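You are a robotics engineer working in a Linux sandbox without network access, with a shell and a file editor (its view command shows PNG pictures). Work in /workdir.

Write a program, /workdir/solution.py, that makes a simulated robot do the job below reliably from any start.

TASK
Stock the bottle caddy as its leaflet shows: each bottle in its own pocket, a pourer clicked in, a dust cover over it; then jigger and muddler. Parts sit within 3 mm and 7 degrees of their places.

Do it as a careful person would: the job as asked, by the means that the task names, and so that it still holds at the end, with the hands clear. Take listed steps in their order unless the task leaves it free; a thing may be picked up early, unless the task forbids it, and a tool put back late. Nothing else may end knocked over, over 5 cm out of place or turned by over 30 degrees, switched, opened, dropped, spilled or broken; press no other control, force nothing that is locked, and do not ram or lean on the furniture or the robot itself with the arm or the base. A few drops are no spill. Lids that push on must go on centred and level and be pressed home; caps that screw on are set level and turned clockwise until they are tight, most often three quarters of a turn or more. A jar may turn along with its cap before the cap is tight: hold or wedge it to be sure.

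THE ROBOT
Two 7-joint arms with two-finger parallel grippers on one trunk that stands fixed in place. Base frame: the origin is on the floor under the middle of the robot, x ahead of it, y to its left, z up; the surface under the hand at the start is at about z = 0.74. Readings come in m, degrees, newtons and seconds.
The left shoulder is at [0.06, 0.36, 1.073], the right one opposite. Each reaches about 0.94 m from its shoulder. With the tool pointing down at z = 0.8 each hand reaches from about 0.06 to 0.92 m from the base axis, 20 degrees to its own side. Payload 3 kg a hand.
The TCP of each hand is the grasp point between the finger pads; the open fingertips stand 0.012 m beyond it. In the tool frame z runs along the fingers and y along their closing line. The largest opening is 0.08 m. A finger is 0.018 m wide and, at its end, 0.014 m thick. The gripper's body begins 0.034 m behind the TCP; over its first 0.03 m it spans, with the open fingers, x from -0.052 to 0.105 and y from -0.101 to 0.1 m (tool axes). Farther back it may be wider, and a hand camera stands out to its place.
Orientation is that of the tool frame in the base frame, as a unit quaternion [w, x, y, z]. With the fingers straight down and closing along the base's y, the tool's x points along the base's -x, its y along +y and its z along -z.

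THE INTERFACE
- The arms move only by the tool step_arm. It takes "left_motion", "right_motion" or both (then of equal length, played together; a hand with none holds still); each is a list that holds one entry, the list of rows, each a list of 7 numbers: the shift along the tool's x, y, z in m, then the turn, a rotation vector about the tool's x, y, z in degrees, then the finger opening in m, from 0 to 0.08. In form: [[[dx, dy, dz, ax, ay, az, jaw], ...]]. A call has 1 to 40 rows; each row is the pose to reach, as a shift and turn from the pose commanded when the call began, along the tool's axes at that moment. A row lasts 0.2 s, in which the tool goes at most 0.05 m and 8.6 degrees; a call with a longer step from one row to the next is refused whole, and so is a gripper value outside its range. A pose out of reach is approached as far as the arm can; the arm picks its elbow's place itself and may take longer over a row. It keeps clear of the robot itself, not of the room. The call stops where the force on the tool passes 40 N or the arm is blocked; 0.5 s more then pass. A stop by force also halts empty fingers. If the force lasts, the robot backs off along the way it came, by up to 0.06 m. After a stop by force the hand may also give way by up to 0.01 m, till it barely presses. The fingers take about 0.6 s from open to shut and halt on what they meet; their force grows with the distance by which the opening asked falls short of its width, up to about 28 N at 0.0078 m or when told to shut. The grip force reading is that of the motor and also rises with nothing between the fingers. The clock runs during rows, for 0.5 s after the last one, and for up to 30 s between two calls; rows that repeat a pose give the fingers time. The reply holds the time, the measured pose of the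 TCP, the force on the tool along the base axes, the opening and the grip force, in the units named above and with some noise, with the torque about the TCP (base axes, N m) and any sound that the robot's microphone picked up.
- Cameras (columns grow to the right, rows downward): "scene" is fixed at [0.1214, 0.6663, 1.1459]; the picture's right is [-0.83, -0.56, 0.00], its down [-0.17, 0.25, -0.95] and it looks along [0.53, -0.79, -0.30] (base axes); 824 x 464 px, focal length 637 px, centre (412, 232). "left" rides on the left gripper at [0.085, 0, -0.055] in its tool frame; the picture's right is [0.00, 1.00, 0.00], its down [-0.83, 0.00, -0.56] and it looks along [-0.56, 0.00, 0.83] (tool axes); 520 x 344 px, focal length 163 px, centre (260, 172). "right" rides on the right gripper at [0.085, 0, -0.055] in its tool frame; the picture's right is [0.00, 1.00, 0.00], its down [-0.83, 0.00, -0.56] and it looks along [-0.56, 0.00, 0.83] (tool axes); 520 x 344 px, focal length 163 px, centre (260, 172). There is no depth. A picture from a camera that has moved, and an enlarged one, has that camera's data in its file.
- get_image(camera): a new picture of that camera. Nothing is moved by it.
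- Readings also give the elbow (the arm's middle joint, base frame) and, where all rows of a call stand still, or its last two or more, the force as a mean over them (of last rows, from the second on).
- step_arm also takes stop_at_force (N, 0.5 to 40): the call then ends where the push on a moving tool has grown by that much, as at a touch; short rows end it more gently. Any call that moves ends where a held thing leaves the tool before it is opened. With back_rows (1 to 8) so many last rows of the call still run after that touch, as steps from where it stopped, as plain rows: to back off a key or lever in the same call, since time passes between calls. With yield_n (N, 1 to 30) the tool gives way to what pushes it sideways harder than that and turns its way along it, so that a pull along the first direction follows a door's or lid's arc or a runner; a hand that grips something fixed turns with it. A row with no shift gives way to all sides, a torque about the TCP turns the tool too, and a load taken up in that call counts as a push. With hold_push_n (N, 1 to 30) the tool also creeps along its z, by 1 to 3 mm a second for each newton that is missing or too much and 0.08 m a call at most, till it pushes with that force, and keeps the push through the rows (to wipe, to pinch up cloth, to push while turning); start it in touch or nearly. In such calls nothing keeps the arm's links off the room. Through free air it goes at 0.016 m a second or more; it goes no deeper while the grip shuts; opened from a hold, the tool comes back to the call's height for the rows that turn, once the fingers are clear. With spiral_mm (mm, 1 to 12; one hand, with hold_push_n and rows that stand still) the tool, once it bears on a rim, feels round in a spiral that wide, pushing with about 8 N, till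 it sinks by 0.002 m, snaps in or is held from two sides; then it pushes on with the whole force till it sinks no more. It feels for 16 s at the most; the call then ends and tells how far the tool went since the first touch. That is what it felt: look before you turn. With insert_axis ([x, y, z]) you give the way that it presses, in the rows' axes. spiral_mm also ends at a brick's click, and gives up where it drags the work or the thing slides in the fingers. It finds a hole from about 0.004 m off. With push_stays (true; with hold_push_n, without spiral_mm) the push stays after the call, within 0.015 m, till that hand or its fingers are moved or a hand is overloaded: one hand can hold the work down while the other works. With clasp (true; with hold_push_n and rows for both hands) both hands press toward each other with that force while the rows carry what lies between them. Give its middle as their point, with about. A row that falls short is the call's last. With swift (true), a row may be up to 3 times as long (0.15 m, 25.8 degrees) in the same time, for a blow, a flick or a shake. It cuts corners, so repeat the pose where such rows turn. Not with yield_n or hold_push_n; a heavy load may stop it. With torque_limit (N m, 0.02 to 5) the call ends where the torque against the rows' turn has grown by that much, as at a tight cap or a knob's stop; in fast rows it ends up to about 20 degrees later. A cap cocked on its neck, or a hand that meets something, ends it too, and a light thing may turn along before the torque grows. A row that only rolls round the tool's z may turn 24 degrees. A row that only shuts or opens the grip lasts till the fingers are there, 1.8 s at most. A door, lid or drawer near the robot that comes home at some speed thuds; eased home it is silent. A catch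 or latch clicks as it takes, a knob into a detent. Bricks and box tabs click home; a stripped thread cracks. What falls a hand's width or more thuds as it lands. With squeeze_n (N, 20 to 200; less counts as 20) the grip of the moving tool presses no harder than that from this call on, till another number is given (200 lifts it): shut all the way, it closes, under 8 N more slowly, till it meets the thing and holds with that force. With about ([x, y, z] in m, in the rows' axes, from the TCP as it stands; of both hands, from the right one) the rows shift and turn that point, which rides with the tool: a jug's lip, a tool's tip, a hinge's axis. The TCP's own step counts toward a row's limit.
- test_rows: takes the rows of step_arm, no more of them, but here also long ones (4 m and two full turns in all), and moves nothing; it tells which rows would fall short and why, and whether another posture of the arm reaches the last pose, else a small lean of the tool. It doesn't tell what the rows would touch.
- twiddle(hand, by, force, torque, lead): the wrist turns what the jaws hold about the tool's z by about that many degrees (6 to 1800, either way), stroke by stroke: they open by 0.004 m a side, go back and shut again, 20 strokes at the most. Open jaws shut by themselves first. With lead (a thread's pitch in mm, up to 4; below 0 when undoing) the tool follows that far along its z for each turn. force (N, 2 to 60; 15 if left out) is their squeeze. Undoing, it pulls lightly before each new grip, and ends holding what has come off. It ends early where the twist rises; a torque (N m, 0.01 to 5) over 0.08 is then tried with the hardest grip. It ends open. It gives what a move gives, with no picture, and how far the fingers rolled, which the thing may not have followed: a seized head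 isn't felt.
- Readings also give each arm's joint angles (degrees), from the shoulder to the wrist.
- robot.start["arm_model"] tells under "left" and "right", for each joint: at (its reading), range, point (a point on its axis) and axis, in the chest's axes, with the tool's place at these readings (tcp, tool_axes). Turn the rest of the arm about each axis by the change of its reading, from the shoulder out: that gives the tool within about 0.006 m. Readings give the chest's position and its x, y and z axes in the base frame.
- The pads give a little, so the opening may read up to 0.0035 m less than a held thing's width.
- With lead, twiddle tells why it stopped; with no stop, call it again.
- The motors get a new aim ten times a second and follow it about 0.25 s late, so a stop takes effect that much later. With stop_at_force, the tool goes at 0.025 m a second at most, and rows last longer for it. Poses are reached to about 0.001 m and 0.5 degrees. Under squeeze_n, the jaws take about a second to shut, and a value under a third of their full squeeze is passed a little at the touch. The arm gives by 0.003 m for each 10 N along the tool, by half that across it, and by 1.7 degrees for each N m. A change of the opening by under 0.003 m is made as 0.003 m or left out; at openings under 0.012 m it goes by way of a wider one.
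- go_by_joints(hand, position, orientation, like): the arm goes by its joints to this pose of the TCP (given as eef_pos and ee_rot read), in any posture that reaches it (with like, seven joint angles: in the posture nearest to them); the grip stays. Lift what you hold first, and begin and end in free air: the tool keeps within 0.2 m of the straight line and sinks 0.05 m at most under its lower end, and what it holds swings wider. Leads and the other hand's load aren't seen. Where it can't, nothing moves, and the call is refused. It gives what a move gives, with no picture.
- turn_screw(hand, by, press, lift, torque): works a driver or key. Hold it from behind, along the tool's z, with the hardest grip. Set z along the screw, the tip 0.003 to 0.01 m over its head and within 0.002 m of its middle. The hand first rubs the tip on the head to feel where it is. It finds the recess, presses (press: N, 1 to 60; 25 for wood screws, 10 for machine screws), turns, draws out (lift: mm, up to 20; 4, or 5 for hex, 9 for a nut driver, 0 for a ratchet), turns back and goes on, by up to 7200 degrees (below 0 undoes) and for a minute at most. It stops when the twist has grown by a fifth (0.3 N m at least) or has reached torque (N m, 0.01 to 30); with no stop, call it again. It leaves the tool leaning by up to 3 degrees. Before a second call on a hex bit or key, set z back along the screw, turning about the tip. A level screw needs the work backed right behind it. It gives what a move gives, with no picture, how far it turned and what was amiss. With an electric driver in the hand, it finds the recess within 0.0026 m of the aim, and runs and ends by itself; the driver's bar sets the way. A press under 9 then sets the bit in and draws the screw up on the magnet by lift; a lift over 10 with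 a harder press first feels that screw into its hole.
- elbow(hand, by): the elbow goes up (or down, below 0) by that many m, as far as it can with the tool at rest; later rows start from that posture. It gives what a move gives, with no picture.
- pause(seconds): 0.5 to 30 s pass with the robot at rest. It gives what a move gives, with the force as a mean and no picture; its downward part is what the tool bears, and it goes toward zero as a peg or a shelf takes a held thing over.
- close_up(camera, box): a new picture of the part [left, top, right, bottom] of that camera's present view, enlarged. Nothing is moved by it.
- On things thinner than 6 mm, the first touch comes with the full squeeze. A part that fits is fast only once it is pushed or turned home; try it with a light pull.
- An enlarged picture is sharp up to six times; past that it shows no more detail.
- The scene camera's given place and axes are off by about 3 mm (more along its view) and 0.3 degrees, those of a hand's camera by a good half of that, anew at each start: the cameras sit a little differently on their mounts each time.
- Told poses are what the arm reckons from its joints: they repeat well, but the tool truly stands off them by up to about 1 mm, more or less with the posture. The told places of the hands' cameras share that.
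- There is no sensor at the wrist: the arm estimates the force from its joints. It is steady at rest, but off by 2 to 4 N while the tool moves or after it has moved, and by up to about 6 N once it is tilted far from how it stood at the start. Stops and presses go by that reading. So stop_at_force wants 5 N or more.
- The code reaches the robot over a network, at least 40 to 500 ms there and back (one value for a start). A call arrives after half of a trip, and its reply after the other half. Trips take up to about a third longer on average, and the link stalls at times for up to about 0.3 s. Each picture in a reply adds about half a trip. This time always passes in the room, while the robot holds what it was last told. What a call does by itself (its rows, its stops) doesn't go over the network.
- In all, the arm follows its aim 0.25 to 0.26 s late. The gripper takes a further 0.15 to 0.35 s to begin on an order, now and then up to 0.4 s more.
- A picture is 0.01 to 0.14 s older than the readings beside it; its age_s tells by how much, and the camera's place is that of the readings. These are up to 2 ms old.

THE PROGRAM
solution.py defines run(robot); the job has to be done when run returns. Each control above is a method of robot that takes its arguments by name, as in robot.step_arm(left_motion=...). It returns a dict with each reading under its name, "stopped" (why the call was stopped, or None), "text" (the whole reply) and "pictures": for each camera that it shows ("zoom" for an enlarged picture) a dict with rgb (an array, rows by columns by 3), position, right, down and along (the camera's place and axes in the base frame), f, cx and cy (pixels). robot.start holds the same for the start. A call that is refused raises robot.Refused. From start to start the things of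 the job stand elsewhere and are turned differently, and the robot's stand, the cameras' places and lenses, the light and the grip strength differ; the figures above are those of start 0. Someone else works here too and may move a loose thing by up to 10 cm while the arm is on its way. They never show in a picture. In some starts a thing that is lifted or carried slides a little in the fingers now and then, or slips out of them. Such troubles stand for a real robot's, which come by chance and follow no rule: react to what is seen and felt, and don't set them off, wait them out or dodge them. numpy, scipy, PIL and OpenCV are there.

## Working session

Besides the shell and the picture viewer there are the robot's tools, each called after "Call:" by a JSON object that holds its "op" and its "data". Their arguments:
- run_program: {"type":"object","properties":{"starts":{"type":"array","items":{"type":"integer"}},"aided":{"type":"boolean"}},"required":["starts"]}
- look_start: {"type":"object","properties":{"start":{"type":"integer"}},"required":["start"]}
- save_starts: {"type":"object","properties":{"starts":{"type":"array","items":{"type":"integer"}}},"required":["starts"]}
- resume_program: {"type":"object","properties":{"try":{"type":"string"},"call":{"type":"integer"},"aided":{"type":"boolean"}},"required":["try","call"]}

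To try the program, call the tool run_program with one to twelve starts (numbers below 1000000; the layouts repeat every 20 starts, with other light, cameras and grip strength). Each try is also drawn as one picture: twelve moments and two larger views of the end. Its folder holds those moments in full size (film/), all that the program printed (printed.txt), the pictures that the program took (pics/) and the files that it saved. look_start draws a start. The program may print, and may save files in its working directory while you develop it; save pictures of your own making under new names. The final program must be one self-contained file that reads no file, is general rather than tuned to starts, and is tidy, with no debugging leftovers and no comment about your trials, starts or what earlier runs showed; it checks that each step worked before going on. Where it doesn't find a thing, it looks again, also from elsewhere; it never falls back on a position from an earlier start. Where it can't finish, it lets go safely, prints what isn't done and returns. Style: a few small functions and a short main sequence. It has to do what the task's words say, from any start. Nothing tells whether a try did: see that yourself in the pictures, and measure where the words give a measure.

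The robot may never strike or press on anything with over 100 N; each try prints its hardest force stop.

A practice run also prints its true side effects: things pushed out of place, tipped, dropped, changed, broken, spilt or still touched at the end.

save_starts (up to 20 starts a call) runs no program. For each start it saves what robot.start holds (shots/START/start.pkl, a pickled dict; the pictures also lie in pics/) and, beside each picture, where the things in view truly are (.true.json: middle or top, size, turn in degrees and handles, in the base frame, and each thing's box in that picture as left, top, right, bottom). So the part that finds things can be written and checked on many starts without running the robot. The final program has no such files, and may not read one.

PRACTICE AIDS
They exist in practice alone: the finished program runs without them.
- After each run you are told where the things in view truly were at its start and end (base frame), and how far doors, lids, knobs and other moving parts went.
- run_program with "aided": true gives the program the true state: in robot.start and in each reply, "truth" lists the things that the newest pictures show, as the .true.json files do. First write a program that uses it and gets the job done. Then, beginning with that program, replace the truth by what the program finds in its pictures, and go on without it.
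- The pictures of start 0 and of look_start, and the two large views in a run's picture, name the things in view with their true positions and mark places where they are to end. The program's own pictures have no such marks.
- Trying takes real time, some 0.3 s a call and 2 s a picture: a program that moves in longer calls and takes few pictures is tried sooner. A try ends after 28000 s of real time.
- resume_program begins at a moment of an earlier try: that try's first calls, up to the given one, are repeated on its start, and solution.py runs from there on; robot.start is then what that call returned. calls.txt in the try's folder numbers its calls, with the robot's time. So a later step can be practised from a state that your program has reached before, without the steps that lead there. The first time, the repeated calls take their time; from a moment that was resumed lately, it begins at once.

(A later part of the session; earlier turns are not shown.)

```bash
cd /workdir && cat src/c_sight.py src/g_survey.py
```

```text
# ---------------------------------------------------------------- finding things in pictures

COLOURS = {  # ranges of log(red / green), log(blue / green) and log(brightness)
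    "red": ((0.7, 3), (-1.1, 0), (3.2, 6)),
    "brown": ((0.35, 1), (-0.9, -0.2), (0, 3.6)),
    "yellow": ((0.1, 0.45), (-4, -1.2), (3.4, 6)),
    "blue": ((-3, -0.1), (0.15, 3), (2.5, 6)),
    "brass": ((0.1, 0.9), (-4, -0.9), (2.8, 6)),
    "wood": ((0.16, 0.45), (-1.25, -0.38), (3.7, 6)),
    "black": ((-0.1, 0.3), (-0.35, 0.1), (0, 3.4)),
    "white": ((-0.05, 0.15), (-0.3, 0), (4.7, 6)),
    "light": ((-0.3, 0.5), (-1.3, 0.3), (3.7, 6)),
    "cream": ((-0.03, 0.17), (-0.38, -0.08), (3.4, 6)),
    "any": ((-9, 9), (-9, 9), (0, 9)),
}


def sample(image, pixels):
    """The image's values at pixel places, zero outside it."""
    flat = (pixels.reshape(-1, 2) - 0.5).astype(np.float32)
    padded = np.pad(flat, ((0, -len(flat) % 512), (0, 0))).reshape(-1, 512, 2)
    values = cv2.remap(image, padded, None, cv2.INTER_LINEAR)
    return values.reshape(-1, *image.shape[2:])[:len(flat)].reshape(*pixels.shape[:-1], *image.shape[2:])


def edge_field(rgb):
    """Thin ridges along all edges, about 1 high; their two parts tell the doubled angle of the edge's normal."""
    image = cv2.GaussianBlur(rgb.astype(np.float32), (0, 0), 1)
    gx, gy = cv2.Scharr(image, -1, 1, 0), cv2.Scharr(image, -1, 0, 1)
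    xx, yy, xy = dot(gx, gx), dot(gy, gy), dot(gx, gy)
    strength = np.sqrt(xx + yy) + 1e-6
    peak = cv2.dilate(strength, np.ones((3, 3)))
    rise = peak - cv2.erode(strength, np.ones((7, 7)))
    gain = (strength / peak) ** 6 * (rise / peak) ** 2 * rise ** 2 / (rise ** 2 + (3 * np.percentile(strength, 30)) ** 2)
    return np.dstack([xx - yy, 2 * xy]) * (gain / strength ** 2)[..., None]


class Camera:
    """How a camera truly sits on its mount."""

    def __init__(self):
        self.mount = np.eye(4)


class View:
    """One picture, with what is worked out from it."""

    def __init__(self, picture, camera):
        self.camera, self.rgb, self.f = camera, picture["rgb"], picture["f"]
        self.centre, self.size = np.array([picture["cx"], picture["cy"]]), self.rgb.shape[1::-1]
        self.told = np.r_[np.array([picture[key] for key in ("right", "down", "along", "position")]).T, [[0, 0, 0, 1]]]
        self.edges = edge_field(self.rgb)
        self.soft_edges = 2 * cv2.GaussianBlur(self.edges, (0, 0), 1.6)
        red, green, blue = np.log(cv2.GaussianBlur(self.rgb, (0, 0), 0.8) + np.float32(6)).transpose(2, 0, 1)
        self.tones = np.dstack([red - green, blue - green, (red + green + blue) / 3])

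    @property
    def pose(self):
        return self.told @ self.camera.mount

    def pixels(self, points):
        """Where points in the camera's frame show, and whether that is inside the picture."""
        pixels = self.centre + self.f * points[..., :2] / np.maximum(points[..., 2:], 0.01)
        return pixels, ((pixels > 2) & (pixels < np.subtract(self.size, 2))).all(-1)

    def project(self, points):
        return self.pixels((points - self.pose[:3, 3]) @ self.pose[:3, :3])

    def takes_in(self, middles, radius):
        """Whether any of a ball round each of these points is in the picture."""
        local, half = (middles - self.pose[:3, 3]) @ self.pose[:3, :3], np.divide(self.size, 2)
        return (abs(self.pixels(local)[0] - half) < half + self.f * radius / np.maximum(local[:, 2:], 0.01)).all(1)

    def outline(self, shape, poses):
        """The shape's edges at these poses: points in the camera's frame, pixels, normals, lengths in pixels."""
        local = inv(self.pose) @ poses
        points, tangents, shown = shape.outline(inv(local)[:, :3, 3])
        pixels, inside = self.pixels(apply(local, points))
        along = self.pixels(apply(local, points + tangents))[0] - pixels
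        return apply(local, points), pixels, unit(along)[..., ::-1] * (1, -1), length(along) * (shown & inside)


def edge_match(field, pixels, normals):
    x, y = np.moveaxis(normals, -1, 0)
    return np.clip(dot(sample(field, pixels), np.stack([x * x - y * y, 2 * x * y], -1)), -1, 1)


def edge_evidence(view, shape, poses):
    _, pixels, normals, spans = view.outline(shape, poses)
    return dot(spans, edge_match(view.soft_edges, pixels, normals)) / 30, spans.sum(-1) / 30


def colour_evidence(view, shape, poses):
    pixels, inside = view.project(apply(poses, np.array([point for point, _ in shape.spots])))
    tones = sample(view.tones, pixels)
    excess = (tones - np.clip(tones, *np.transpose([COLOURS[name] for _, name in shape.spots], (2, 0, 1)))) / (0.07, 0.12, 0.2)
    return dot(inside, np.exp(-dot(excess, excess))), inside.sum(-1)


def agreement(evidence, shape, poses, views):
    """The share of the shape's outline or colours that the pictures bear out at each pose."""
    tally, cloud = np.zeros((2, len(poses))), shape.cloud()
    middles, radius = apply(poses, cloud.mean(0)[None])[:, 0], length(cloud - cloud.mean(0)).max()
    for view in views:
        near = np.flatnonzero(view.takes_in(middles, radius))
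        for start in range(0, len(near), 1000):
            part = near[start:start + 1000]
            tally[:, part] += evidence(view, shape, poses[part])
    return tally[0] / (tally[1] + 1)


def score(shape, pose, views):
    edges, colours = (agreement(evidence, shape, pose[None], views)[0] for evidence in (edge_evidence, colour_evidence))
    return edges * np.sqrt(colours)


def likeness(shape, pose, views):
    """Like the score, but by the outline alone: close up, the hand's shadow changes colours."""
    return agreement(edge_evidence, shape, pose[None], views)[0]


def best_fit(shape, poses, views, freedom):
    """Fits a shape from each of some poses, and gives the best likeness and its pose."""
    fits = [fit(shape, pose, views, freedom, 0.002) for pose in poses]
    return max(((likeness(shape, pose, views), pose) for pose in fits), key=lambda match: match[0])


def likeliest(shape, poses, views, count=3):
    """The few poses at which the outline matches best."""
    poses = poses.reshape(-1, 4, 4)
    return poses[np.argsort(-agreement(edge_evidence, shape, poses, views))[:count]]


def search(shape, poses, views, count=1, apart=0.025, keep=25000):
    """The best matches of a shape near the given poses, best first: score and fitted pose."""
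    poses = poses.reshape(-1, 4, 4)
    colours = agreement(colour_evidence, shape, poses, views)
    best = np.argsort(-colours)[:min(keep, (colours >= 0.35 * colours.max()).sum())]
    poses, found = poses[best], []
    values = agreement(edge_evidence, shape.sketch(), poses, views) * np.sqrt(colours[best])
    middles = apply(poses, shape.cloud().mean(0)[None])[:, 0]
    while len(found) < count + 3 and values.max() > 0:
        best = np.argmax(values)
        pose = fit(shape, poses[best], views, level(poses[best]))
        found.append((score(shape, pose, views), pose))
        values[length(middles - middles[best]) < apart] = 0
    return sorted(found, key=lambda match: -match[0])[:count]


def fit(shape, pose, views, freedom, reach=0.003, calibrate=False):
    """Draws the shape's outline onto the edges that lie within about `reach` of it.

    Each row of freedom is a likely step (shift, turn in radians) in the shape's frame.
    With calibrate, the mount of the views' camera is fitted too."""
    mount = np.diag([0.002] * 3 + [0.003] * 3)[:6 * calibrate]
    gone = np.zeros(len(freedom) + len(mount))
    views = [view for view in views if view.outline(shape, pose[None])[3].any()] or views[:1]
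    for spread in np.geomspace(reach, 0.0002, 10):
        weight, pull = np.eye(len(gone)), -gone
        for view in views:
            points, pixels, normals, spans = (part[0] for part in view.outline(shape, pose[None]))
            points, pixels, normals, spans = (part[spans > 0] for part in (points, pixels, normals, spans))
            if not len(points):
                continue
            scale = view.f / points[:, 2:]
            blur = np.maximum(spread * scale, 1)
            offsets = np.linspace(-2.5, 2.5, 41) * blur
            match = edge_match(view.edges, pixels[:, None] + offsets[..., None] * normals[:, None], normals[:, None])
            match = np.maximum(match, 0) ** 2 * np.exp(-0.5 * (offsets / blur) ** 2)
            trust = match.max(1) * np.minimum(spans, 8) / 8 / blur[:, 0] ** 2
            push = scale * np.c_[normals, -dot(normals, points[:, :2]) / points[:, 2]]
            local = inv(view.pose) @ pose
            effect = np.c_[np.c_[push @ local[:3, :3], np.cross(points - local[:3, 3], push) @ local[:3, :3]] @ freedom.T,
                           -np.c_[push, np.cross(points, push)] @ mount.T]
            weight = weight + effect.T * trust @ effect
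            pull = pull + effect.T * trust @ (dot(match, offsets) / (match.sum(1) + 1e-9))
        step = np.linalg.solve(weight, pull)
        gone += step
        pose = pose @ twist(step[:len(freedom)] @ freedom)
        views[0].camera.mount = views[0].camera.mount @ twist(step[len(freedom):] @ mount)
    return pose


def twist(step):
    return shift(step[:3]) @ turn(step[3:], np.degrees(1))


def freedom(frame, shifts, turns):
    """Likely steps along (mm) and about (degrees) the axes of a frame that is given in the shape's own."""
    axes = frame[:3, :3].T
    steps = np.block([[axes, np.zeros((3, 3))], [np.cross(frame[:3, 3], axes), axes]])
    return steps * np.r_[np.divide(shifts, 1000), np.radians(turns)][:, None]


def level(pose, slide=4, swivel=4):
    """The freedom of a thing that rests on a level surface."""
    return freedom(inv(pose) @ shift(pose[:3, 3]), (slide, slide, 0), (0, 0, swivel))


# ---------------------------------------------------------------- the survey of the table

STOCK = {"cover": 4, "banana": 1, "curacao": 1, "cacao": 1, "jigger": 1, "muddler": 1, "pourer": 4, "rum": 1}
SURE, ALIKE = 0.08, 0.12  # the least score and the least likeness at which a thing counts as seen
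OVERVIEWS = {"left": shift(0.45, 0.33, 1.2) @ DOWN, "right": shift(0.45, -0.25, 1.2) @ DOWN}
STATIONS = {  # where the hands take pictures: offset from the caddy, and turn about the vertical
    "right": [(-0.14, -0.26, 0.3, 0), (0, -0.26, 0.3, 0), (-0.14, -0.05, 0.32, 0),
              (-0.05, 0, 0.23, -75), (-0.05, 0, 0.23, 75), (-0.05, -0.05, 0.23, 150)],
    "left": [(-0.14, 0.3, 0.32, 0), (0, 0.3, 0.32, 0), (-0.14, 0.1, 0.32, 0), (-0.1, 0.12, 0.23, -75), (-0.1, 0.12, 0.23, 75)],
}


class Bench:
    """The robot's arms and all that they know to be on the table."""

    def __init__(self, robot):
        self.robot, self.arms, self.things = robot, [Arm(robot, side) for side in STATIONS], []
        self.random, self.calibrated, self.in_doubt = np.random.default_rng(0), False, True
        self.tried, self.misses = [], []  # the tool poses of earlier grasps; places where a close look showed nothing

    def other(self, arm):
        return self.arms[arm is self.arms[0]]

    def all(self, kind):
        return [thing for thing in self.things if thing.kind == kind]

    def one(self, kind):
        if not self.all(kind):
            raise Lost(f"the {kind} is not to be seen")
        return self.all(kind)[0]

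    def loose(self):
        return [thing for thing in self.things if thing.kind in STOCK and not thing.stocked]

    def doubts(self, poses):
        """An extra cost for tool poses like those that were tried before."""
        return sum(4 * (length(poses[:, :3, 3] - pose[:3, 3]) < 0.01) * (abs(poses - pose).max((1, 2)) < 0.2) for pose in self.tried)

    def space(self, arm=None, *without):
        """The room as an arm finds it while the other one waits."""
        solids = [solid for thing in self.things if thing not in without for solid in thing.solids()]
        return Space(solids + (self.other(arm).berth_solids if arm else []))

    def move(self, thing, pose):
        """Notes a thing's new pose; what is stocked goes with the caddy."""
        for carried in self.things:
            if thing.kind == "caddy" and carried.stocked:
                carried.pose = pose @ inv(thing.pose) @ carried.pose
        thing.pose = pose

    @property
    def corner(self):
        """Where the back wall and the right wall meet."""
        return self.one("table").pose[:2, 3] + (0.55, -0.02) if self.all("table") else (2, -1)


def find_fixture(bench, kind, views, places, turns, **options):
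    """Finds a large thing anew."""
    poses = shift(places.reshape(-1, 1, 3)) @ turn(Z, turns)
    for value, pose in search(bench.one(kind).shape if bench.all(kind) else SHAPES[kind], poses, views, **options):
        note(kind, round(value, 2), pose[:2, 3].round(3))
        if value > SURE and bench.all(kind):
            bench.move(bench.one(kind), pose)
        elif value > SURE:
            bench.things.append(Thing(kind, pose))


def find_table(bench, views):
    x, y = bench.one("caddy").pose[:2, 3]
    find_fixture(bench, "table", views, grid(x + np.arange(-0.36, -0.1, 0.004), y + np.arange(-0.6, -0.25, 0.004)), [0])
    bench.arms[0].set_berth(max(bench.corner[1] + 0.17, -0.5))


def overview(bench):
    """Finds the caddy, the leaflets and the table's corner from high up."""
    views = []
    for arm in reversed(bench.arms):
        go(bench, arm, shift(bench.random.uniform(-0.02, 0.02, (5, 3))) @ OVERVIEWS[arm.side])
        views.append(arm.look())
    find_fixture(bench, "caddy", views, grid(np.arange(0.35, 1, 0.005), np.arange(-0.45, 0.3, 0.005)), np.arange(-15, 16, 3), keep=2000)
    x, y = bench.one("caddy").pose[:2, 3]
    for kind, offset in (("leaflet", 0), ("other leaflet", 0.7)):
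        find_fixture(bench, kind, views, grid(x + np.arange(0.04, 0.22, 0.005), y + offset + np.arange(-0.2, 0.2, 0.005)), np.arange(-8, 9, 2))
    if not bench.all("table"):
        find_table(bench, views)


def tour(bench, arm):
    """Enlarged pictures of the table from several sides; those of the empty caddy tell how the camera sits."""
    caddy, views, of_caddy = bench.one("caddy"), [], []
    origin = shift(caddy.pose[:3, 3])
    tiles = [apply(origin, np.array(rectangle(270, 330, 20, x, y)) / 1000) for x in (-155, 100) for y in (-290, 0, 290)]
    for *offset, yaw in STATIONS[arm.side][:3 if bench.calibrated else None]:
        station = origin @ shift(offset + bench.random.uniform(-0.01, 0.01, 3)) @ turn(Z, yaw) @ DOWN
        if go(bench, arm, shift(np.outer(np.arange(0, 0.4, 0.05), arm.berth[:3, 3] - station[:3, 3])) @ station):
            views += [arm.look(tile) for tile in tiles if arm.sees(tile.mean(0), arm.pose) and length(tile.mean(0) - arm.pose[:3, 3]) < 0.44]
            if abs(offset[1]) < 0.2:
                of_caddy.append(arm.look(caddy.cloud()))
    if of_caddy:
        bench.move(caddy, fit(caddy.shape, caddy.pose, of_caddy, level(caddy.pose), 0.006, not bench.calibrated))
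    return views


def lying(kind, step=15):
    """Poses of a thing lying with its middle over the origin."""
    cloud = SHAPES[kind].cloud()
    radius, middle = length(cloud[:, :2]).max(), cloud[:, 2].max() / 2
    return turn(Z, np.arange(0, 360, step)) @ shift(-middle, 0, radius) @ turn(Y, 90)


def floor_places(bench, step=0.004):
    """Where on the table, the block and the caddy's plate another thing could be."""
    (front, right), y = bench.one("table").pose[:2, 3], bench.one("caddy").pose[1, 3]
    places = grid(front + np.arange(0.003, 0.53, step), np.arange(right + 0.008, y + 0.48, step)).reshape(-1, 3)
    places[:, 2] = bench.space().heights(places)[:, 0]
    misses = sum(length((places - miss)[:, :2]) < 0.02 for miss in bench.misses)
    return places[(places[:, 2] < TABLE + 0.017) & (misses < 2)]


def missing(bench, kind):
    clicked = [thing for thing in bench.all("spout") if thing.stocked and kind == "pourer"]
    return STOCK[kind] - len(bench.all(kind) + clicked)


def find_stock(bench, kind, views, places, fallen=False):
    """Looks at some places for the things of a kind that are not yet known."""
    if missing(bench, kind) and len(places):
        attitudes = lying(kind) if kind == "pourer" else np.r_[[np.eye(4)], lying(kind)[:None if fallen else 0]]
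        found = search(SHAPES[kind], shift(places[:, None]) @ attitudes, views, missing(bench, kind))
        note(kind, [(round(v, 2), p[:3, 3].round(3)) for v, p in found])
        bench.things += [Thing(kind, pose) for value, pose in found if value > SURE]


def take_stock(bench, views, within, fallen):
    """Finds the loose things in a region (a test for points): the known ones again, then those that are missing."""
    for thing in bench.loose():
        if within(thing.cloud().mean(0)):
            thing.pose = fit(thing.shape, thing.pose, views, level(thing.pose))
            note("again", thing, score(thing.shape, thing.pose, views))
            if score(thing.shape, thing.pose, views) < SURE:
                bench.things.remove(thing)
    for block in bench.all("block"):
        places = apply(block.pose, [np.divide(MUDDLER_STAND, 1000)])
        find_stock(bench, "muddler", views, places[within(places)])
    for kind in STOCK:
        places = floor_places(bench)
        find_stock(bench, kind, views, places[within(places)], fallen)


def survey(bench):
    """Looks at the whole table."""
    overview(bench)
    views = [view for arm in bench.arms for view in tour(bench, arm)]
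    find_table(bench, views)
    others = copy.copy(bench)
    others.things = [thing for thing in bench.things if thing not in bench.loose() + bench.all("block")]
    places = floor_places(others)
    find_fixture(bench, "block", views, places[places[:, 2] < TABLE + 0.001], np.arange(-24, 25, 4), keep=1500)
    take_stock(bench, views, lambda points: points[..., 2] > 0, fallen=bench.calibrated)
    bench.calibrated, bench.in_doubt = True, False


def two_views(bench, points, height):
    """Close pictures of some points from two sides, taken from a height above them by the arm that gets there best."""
    tops = shift([(*points.mean(0)[:2], points[:, 2].max() + height)] + np.array([(0, 0, 0), (-0.04, 0, 0.04), (-0.12, 0, 0.06)]))
    poses = (tops[:, None, None] @ SPINS[:, None] @ turn(Y, [0, -30]) @ DOWN).reshape(-1, 4, 4)
    alike, far, pairs = 4 * (poses[:, :3, 1] @ poses[:, :3, 1].T) ** 2, 40 * length(poses[:, :3, 3] - tops[0, :3, 3]), []
    for arm in bench.arms:
        costs, joints = rate(arm, bench.space(arm), poses, arm.width, rise=0.03, margin=-1)
        costs += far + [0 if arm.sees(points.mean(0), pose) else 9 for pose in poses]
        firsts = costs + abs(joints - arm.joints).max(1) / 100
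        costs = firsts[:, None] + costs + alike + abs(joints[:, None] - joints).max(2) / 100
        pair = list(np.unravel_index(np.argmin(costs), costs.shape))
        pairs.append((costs.min(), arm, poses[pair], joints[pair]))
    cost, arm, poses, joints = min(pairs, key=lambda pair: pair[0])
    if not np.isfinite(cost):
        raise Trouble("no way to have a close look")
    views = []
    for pose, posture in zip(poses, joints):
        travel(bench, arm, pose, posture)
        views.append(arm.look(points))
    return views


def look_around(bench, middle):
    """Looks closely at a piece of the table."""
    views = two_views(bench, apply(shift(*middle[:2], TABLE), np.array(rectangle(280, 280, 30)) / 1000), 0.24)
    take_stock(bench, views, lambda points: length((points - middle)[..., :2]) < 0.14, fallen=True)


def seek(bench, thing):
    """Looks again at a thing that is not as expected, and at its neighbours."""
    count = len(bench.things)
    look_around(bench, thing.cloud().mean(0))
    if len(bench.things) < count:
        raise Lost(f"the {thing.kind} or a thing near it is gone")


def comb(bench):
    """Goes over the table piece by piece for as long as anything is missing."""
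    pieces = grid(bench.one("table").pose[0, 3] + np.array([0.09, 0.26, 0.42]), bench.corner[1] + np.arange(0.12, 0.9, 0.18))
    for middle in pieces.reshape(-1, 3):
        if any(missing(bench, kind) for kind in STOCK) and (length(floor_places(bench) - middle) < 0.1).mean() > 0.01:
            with contextlib.suppress(Trouble):
                look_around(bench, middle)
```

```bash
cd /workdir && cat src/h_plan.py src/i_handle.py
```

```text
# ---------------------------------------------------------------- choosing an arm and a grip

class Grip:
    """Ways to hold a thing at one place: tool poses in its frame for several tilts from its axis (mm, degrees)."""

    def __init__(self, height, width, tilts, cost=0, play=14, lift=0, side=0, skew=0):
        tilts = np.unique([*tilts, *np.negative(tilts)])
        self.width, self.jaw, self.costs = width / 1000, (width + play) / 1000, cost + abs(tilts) / 40
        places = np.outer(np.sign(tilts), (lift, 0, 0)) + (0, side, height)
        self.poses = shift(places / 1000) @ turn(X, skew) @ turn(Y, tilts) @ DOWN
        self.leeway = 0.004 if lift < 9 else 0.006  # how far short of its pose the hand may stop


UPRIGHT, LEVEL, ACROSS = (0, 15, 30, 45), (60, 75, 90), (45, 60, 75, 90, 105, 120, 135)
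GRIPS = {
    **dict.fromkeys(BOTTLES, [Grip(143, 25, UPRIGHT, play=22)]),
    "cover": [Grip(45, 32, UPRIGHT + LEVEL, 0.5), Grip(36, 32, UPRIGHT), Grip(45, 32, UPRIGHT + LEVEL, 1.5, play=8)],
    "jigger": [Grip(66, 42, UPRIGHT[:3])],
    "muddler": [Grip(118, 22, UPRIGHT)],
    "pourer": [Grip(28, 25, (45, 60, 75), lift=4), Grip(28, 25, (45, 60, 75), 1, play=7, lift=4)],
}
ROUGH_GRIPS = {  # these serve only to bring a thing that is far, hemmed in or lying to a better place
    **dict.fromkeys(BOTTLES, [Grip(142, 25, (45, 60), 2, play=22, lift=5), Grip(80, 48, LEVEL, 3)]),
    "cover": [Grip(48, 32, (45, 60), 3, lift=5), Grip(36, 32, LEVEL, 3)],
    "jigger": [Grip(66, 42, (45, 60), 3), Grip(30, 24, LEVEL, 3, play=26, lift=4)],
    "muddler": [Grip(122, 22, (60,), 2), Grip(75, 18, LEVEL, 3, lift=4)],
    "pourer": [  # by its collar, cork or spout, square or askew, and raised so that the hand can lean
        Grip(height, width, tilts, cost + extra, 8, lift, side * sign, skew * sign)
        for height, width, tilts, cost, side, skew in [
            (28, 25, ACROSS, 0, 0, 0), (11, 19, ACROSS[2:], 1, 0, 0), (48, 9, ACROSS[2:5], 7, 0, 0), (27, 29, ACROSS, 2, -1.5, 30),
            (14, 30, ACROSS, 4, 4, 30), (46, 32, ACROSS[:6], 8, -3.5, 30), (16, 39, ACROSS, 2, 5.5, 62)]
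        for sign in ((-1, 1) if skew else (1,)) for lift, extra in ((4, 0), (6, 1.5), (9.5, 6))],
}
DETOUR = 6  # the cost of handling a thing once more

# One arm takes a thing with a grasp and brings it to a goal, once the blockers are out of the way.
Plan = collections.namedtuple("Plan", "cost arm thing grip grasp joints blockers goal")


def cheapest(plans):
    return min(filter(None, plans), key=lambda way: way.cost, default=None)


def best_spins(arm, space, frame, grasps, jaw, hurdles=()):
    """For each grasp of a thing at a pose the best turn about its axis: cost, grasp, joint angles, hurdles met."""
    turned = (SPINS @ grasps[:, None]).reshape(-1, 4, 4)
    costs, joints = rate(arm, space, frame @ turned, jaw)
    usable, met = np.isfinite(costs), np.zeros((len(turned), len(hurdles)), bool)
    points = np.concatenate([apply(frame @ turned[usable], hand(jaw)), arm.links(joints[usable])], 1)
    for k, hurdle in enumerate(hurdles):
        close = hurdle.intrusions(points)
        met[usable, k] = close[:, 1] > 0
        costs[usable] += np.where(close[:, 1], DETOUR + np.minimum(close[:, 0], 3), np.minimum(crowding(close), DETOUR / 2))
    best = costs.reshape(len(grasps), -1).argmin(1) + len(SPINS) * np.arange(len(grasps))
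    return costs[best], turned[best], joints[best], met[best]


def picks(bench, thing, pose, grips):
    """The ways to take a thing that rests at a pose, the best first."""
    near = [other for other in bench.loose() if other is not thing
            and length(other.pose[:3, 3] - pose[:3, 3]) < 0.22 + other.cloud()[:, 2].max() - TABLE]
    hurdles, ways = [Space(other.solids()) for other in near], []
    for arm in bench.arms:
        space = bench.space(arm, thing, *near)
        for grip in grips:
            costs, grasps, joints, met = best_spins(arm, space, pose, grip.poses, grip.jaw, hurdles)
            costs += grip.costs + bench.doubts(pose @ grasps)
            ways += [Plan(costs[k], arm, thing, grip, grasps[k], joints[k], list(itertools.compress(near, met[k])), None)
                     for k in np.flatnonzero(np.isfinite(costs))]
    return sorted(ways, key=lambda way: way.cost)


def any_picks(bench, thing):
    return picks(bench, thing, thing.pose, GRIPS[thing.kind] + ROUGH_GRIPS[thing.kind])


def plan(bench, ways, goal):
    """The best of these ways to take a thing that also brings it to a goal, if there is one."""
    best, spaces = None, {arm: bench.space(arm, ways[0].thing) for arm in {way.arm for way in ways}}
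    for way in itertools.takewhile(lambda way: not best or way.cost < best.cost, ways):
        cost = way.cost + best_spins(way.arm, spaces[way.arm], goal, way.grasp[None], way.grip.jaw)[0][0]
        if np.isfinite(cost):
            best = cheapest([best, way._replace(cost=cost, goal=goal)])
    return best


def free_places(bench, thing):
    """Bare places on the table, the roomiest first, away from the pourers that are still to be taken."""
    caddy, (front, right) = bench.one("caddy").pose[:3, 3], bench.one("table").pose[:2, 3]
    places = grid(np.arange(front + 0.06, caddy[0] + 0.05, 0.02), right + np.arange(0.12, 0.71, 0.02)).reshape(-1, 3)
    space, others = bench.space(None, thing), [other for other in bench.loose() if other.kind == "pourer" and other is not thing]
    room = cv2.distanceTransform(np.uint8(space.levels[..., 0] <= TABLE), cv2.DIST_L2, 5)[tuple(space.cells(places).T[::-1])] * space.CELL
    value = np.minimum(np.minimum(room, places[:, 0] - front), 0.12) - 0.03 * length(places - thing.pose[:3, 3])
    for other in others:
        value -= np.maximum(0, 0.16 - length(places - other.pose[:3, 3]))
    value[(room < 0.045) | (length(places - thing.pose[:3, 3]) < 0.05)] = -np.inf
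    while np.isfinite(value.max()):
        best = places[np.argmax(value)]
        yield best
        value[length(places - best) < 0.07] = -np.inf


def detour(bench, thing, goal):
    """A way to put a thing down elsewhere, so that it can go on to the goal from there (None: just out of the way)."""
    ways, attitudes = any_picks(bench, thing), lying(thing.kind, 45) if thing.kind == "pourer" else np.eye(4)[None]
    for place in itertools.islice(free_places(bench, thing), 8 if ways else 0):
        stops = [(0, stop) for stop in shift(place) @ attitudes]
        if goal is not None:
            onward = [(plan(bench, picks(bench, thing, stop, GRIPS[thing.kind][:1]), goal), stop) for _, stop in stops]
            stops = sorted([(way.cost, stop) for way, stop in onward if way and not way.blockers], key=lambda pair: pair[0])
        options = [way._replace(cost=way.cost + cost + DETOUR / 2) for cost, stop in stops for way in [plan(bench, ways, stop)] if way]
        if options:
            return cheapest(options)


def first_move(bench, things, goal, depth=3):
    """What to do first so that one of these things gets to the goal (None: just out of the way)."""
    way = None if goal is None else cheapest(plan(bench, picks(bench, thing, thing.pose, GRIPS[thing.kind]), goal) for thing in things)
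    if way is None or way.blockers:
        way = cheapest([way, *(detour(bench, thing, goal) for thing in things)])
    if way is None and goal is not None:
        return first_move(bench, things, None, depth)
    if way and way.blockers and depth:
        return first_move(bench, way.blockers, None, depth - 1)
    if way is None or any(blocker.kind != "pourer" for blocker in way.blockers):  # pourers that bar each other may be nudged
        raise Lost(f"no way to take the {things[0].kind}")
    return way


def hemmed_in(bench):
    """The small things that will be much harder to take once the bottles stand in the caddy."""
    pockets, later = apply(bench.one("caddy").pose, np.divide([*POCKETS.values()], 1000)), copy.copy(bench)
    later.things = bench.things + [Thing(kind, shift(pocket + height * Z), stocked=True)
                                   for pocket in pockets for kind, height in (("rum", 0), ("cover", 0.16))]
    things = [thing for thing in bench.loose() if thing.kind not in BOTTLES and length(pockets - thing.pose[:3, 3]).min() < 0.15]
    costs = [[min((way.cost for way in any_picks(state, thing)), default=np.inf) for state in (bench, later)] for thing in things]
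    return [thing for thing, (now, then) in zip(things, costs) if then > now + DETOUR / 2]


def next_move(bench, kind, goal):
    things = [thing for thing in bench.loose() if thing.kind == kind]
    if not things:
        raise Lost(f"no {kind} is to be seen")
    hemmed = hemmed_in(bench) if not any(thing.stocked for thing in bench.things) else []
    return first_move(bench, hemmed, None) if hemmed else first_move(bench, things, goal)


# ---------------------------------------------------------------- taking a thing and putting it down

HOVER = 0.045
ENTRIES = {**dict.fromkeys(BOTTLES, 0.032), "pourer": 0.011, "cover": 0.052, "jigger": 0.008, "muddler": 0.034}


def surroundings(points, margin=0.01):
    return (points[:, None] + margin * np.array([X, Y, -X, -Y])).reshape(-1, 3)


def locate(thing, view):
    """The likeness, pose and shape of a thing that rests within a centimetre of its supposed place."""
    shape, steps, pivot = SHAPES[thing.kind], np.arange(-0.01, 0.011, 0.002), shift(thing.cloud().mean(0))
    turns = turn(Z, [0] if thing.stands() else np.arange(-16, 17, 4))
    poses = shift(grid(steps, steps, 0).reshape(-1, 1, 3)) @ pivot @ turns @ inv(pivot) @ thing.pose
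    value, pose = best_fit(shape, likeliest(shape, poses, [view]), [view], level(thing.pose))
    if thing.kind != "pourer":
        return value, pose, shape
    play = freedom(shift(0.027 * Z), (1, 1, 2), (3, 3, 15))
    value, rolled = best_fit(SHAPES["spout"], pose @ SPINS[::2], [view], play)
    pose = nearest_spin(rolled, pose)
    return value, pose, SHAPES["spout"].turned(inv(pose) @ rolled)


def spot(bench, arm, thing):
    """Looks closely at a thing, corrects its pose and tells whether it is there."""
    value, pose, shape = locate(thing, arm.look(surroundings(thing.cloud(), 0.015)))
    note("spot", thing, value, pose)
    if value > ALIKE:
        thing.pose, thing.shape = pose, shape
    else:
        bench.misses.append(thing.cloud().mean(0))
    return value > ALIKE


def see_load(arm):
    """Measures how the load sits between the fingers, where it may have slid or swivelled."""
    shape, cloud = arm.load.shape, apply(arm.pose @ arm.hold, arm.load.shape.cloud())
    views, axis = [arm.look(surroundings(np.r_[cloud, cloud - 0.025 * Z]))], arm.hold[:3, 2]
    slides = grid(np.arange(-0.008, 0.009, 0.002), np.arange(-0.036, 0.009, 0.002), 0) @ [np.cross(Y, axis), axis, Y]
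    pose, fits = arm.pose @ arm.hold, []
    for swivels, give, trust in (([0], 0, 1), (np.arange(-30, 31, 2), 3, 0.85)):
        poses = arm.pose @ shift(slides.reshape(-1, 1, 3)) @ turn(Y, swivels) @ arm.hold
        play = freedom(inv(arm.hold), (1, 0.5, 1.5), (give / 6, give, give / 6))
        value, fitted = best_fit(shape, [pose, *likeliest(shape, poses, views, 2)], views, play)
        fits.append((value * trust, fitted))
    value, fitted = max(fits, key=lambda match: match[0])
    note("load", arm, value, fitted)
    if value < ALIKE / 2:
        raise Trouble(f"the {arm.load.kind} is not to be seen in the fingers")
    arm.hold = inv(arm.pose) @ fitted
    if angle(fitted[:3, 2], Z) > 12:
        raise Trouble(f"the {arm.load.kind} hangs askew")


def see_caddy(bench, arm):
    """Corrects the pose of the caddy and its stock as this arm sees it."""
    caddy = bench.one("caddy")
    view = arm.look(np.concatenate([thing.cloud() for thing in bench.things if thing.stocked or thing is caddy]))
    value, pose = best_fit(caddy.shape, [caddy.pose], [view], level(caddy.pose, 1.5, 0.5))
    note("recaddy", caddy, value, pose)
    if value < ALIKE * 0.75:
        raise Lost("the caddy is not where it was")
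    bench.move(caddy, pose)


def close_on(arm, pose, grip, gently):
    """Lowers the open fingers from above a pose, shuts them and tells whether they hold; if not, they leave again."""
    arm.move(above(pose, arm.aim[2, 3] - pose[2, 3]), speed=0.05)
    if arm.lower(pose) < grip.leeway:
        arm.move(jaw=0, rest=2, squeeze_n=20 if gently else 200)
        note("closed", arm.width, grip.width)
        if EMPTY < arm.width < grip.width + 0.005:
            return True
    let_go(arm, grip)
    return False


def let_go(arm, grip):
    arm.move(jaw=grip.jaw, rest=2)
    arm.load = None
    arm.move(above(arm.aim, HOVER), speed=0.05)


def take(bench, way):
    """Takes a thing as planned, and tells whether that worked."""
    arm, thing = way.arm, way.thing
    bench.tried.append(thing.pose @ way.grasp)
    arm.move(jaw=way.grip.jaw)
    travel(bench, arm, above(thing.pose @ way.grasp, HOVER), way.joints)
    if not (spot(bench, arm, thing) and close_on(arm, thing.pose @ way.grasp, way.grip, thing.kind in ("cover", "jigger"))):
        return False
    arm.load, arm.hold, arm.way = thing, inv(way.grasp), way
    if not arm.move(above(arm.aim, HOVER), speed=0.05, rest=2) or arm.width < EMPTY:
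        raise Lost(f"the {thing.kind} did not come along")
    return True


def carry(bench, arm, goal, height):
    """Brings the load to some height above a goal, and gives the tool's pose at the goal."""
    grasps = np.array([inv(arm.hold), arm.way.grasp])
    costs, grasps, joints, _ = best_spins(arm, bench.space(arm, arm.load), goal, grasps, arm.way.grip.jaw)
    if not np.isfinite(costs).any():
        raise Trouble(f"no way to put down the {arm.load.kind}")
    first = np.argmax(np.isfinite(costs))
    travel(bench, arm, above(goal @ grasps[first], height), joints[first])
    return goal @ grasps[first]


def put_in(bench, arm, place):
    """Lowers the load into its seat, whose pose a function tells, and lets go."""
    entry = ENTRIES[arm.load.kind]
    carry(bench, arm, place(), entry + 0.04)
    for _ in range(3):
        see_load(arm)
        see_caddy(bench, arm)
        pose = nearest_spin(place(), arm.pose @ arm.hold) @ inv(arm.hold)
        arm.move(above(pose, max(arm.aim[2, 3] - pose[2, 3], entry + 0.008)), speed=0.05)
        if arm.lower(above(pose, -0.001)) < 0.004:
            bench.things.remove(arm.load)
            return let_go(arm, arm.way.grip)
        arm.move(above(arm.aim, entry + 0.015), speed=0.05)
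    raise Trouble(f"the {arm.load.kind} does not go into its place")


def set_down(bench, arm, goal):
    """Lowers the load to the table till it touches, lets go, and sees where it comes to rest."""
    thing = arm.load
    arm.lower(above(carry(bench, arm, goal, HOVER), -0.001))
    thing.pose, thing.shape = goal, SHAPES[thing.kind]
    let_go(arm, arm.way.grip)
    arm.wait(0.5 if thing.stands() else 4)
    if not spot(bench, arm, thing):
        seek(bench, thing)


def empty_hands(bench):
    """Puts whatever is still held back where it was taken from."""
    for arm in bench.arms:
        arm.wait(1)
        if arm.load and arm.width > EMPTY:
            set_down(bench, arm, arm.load.pose)
        arm.load = None
```

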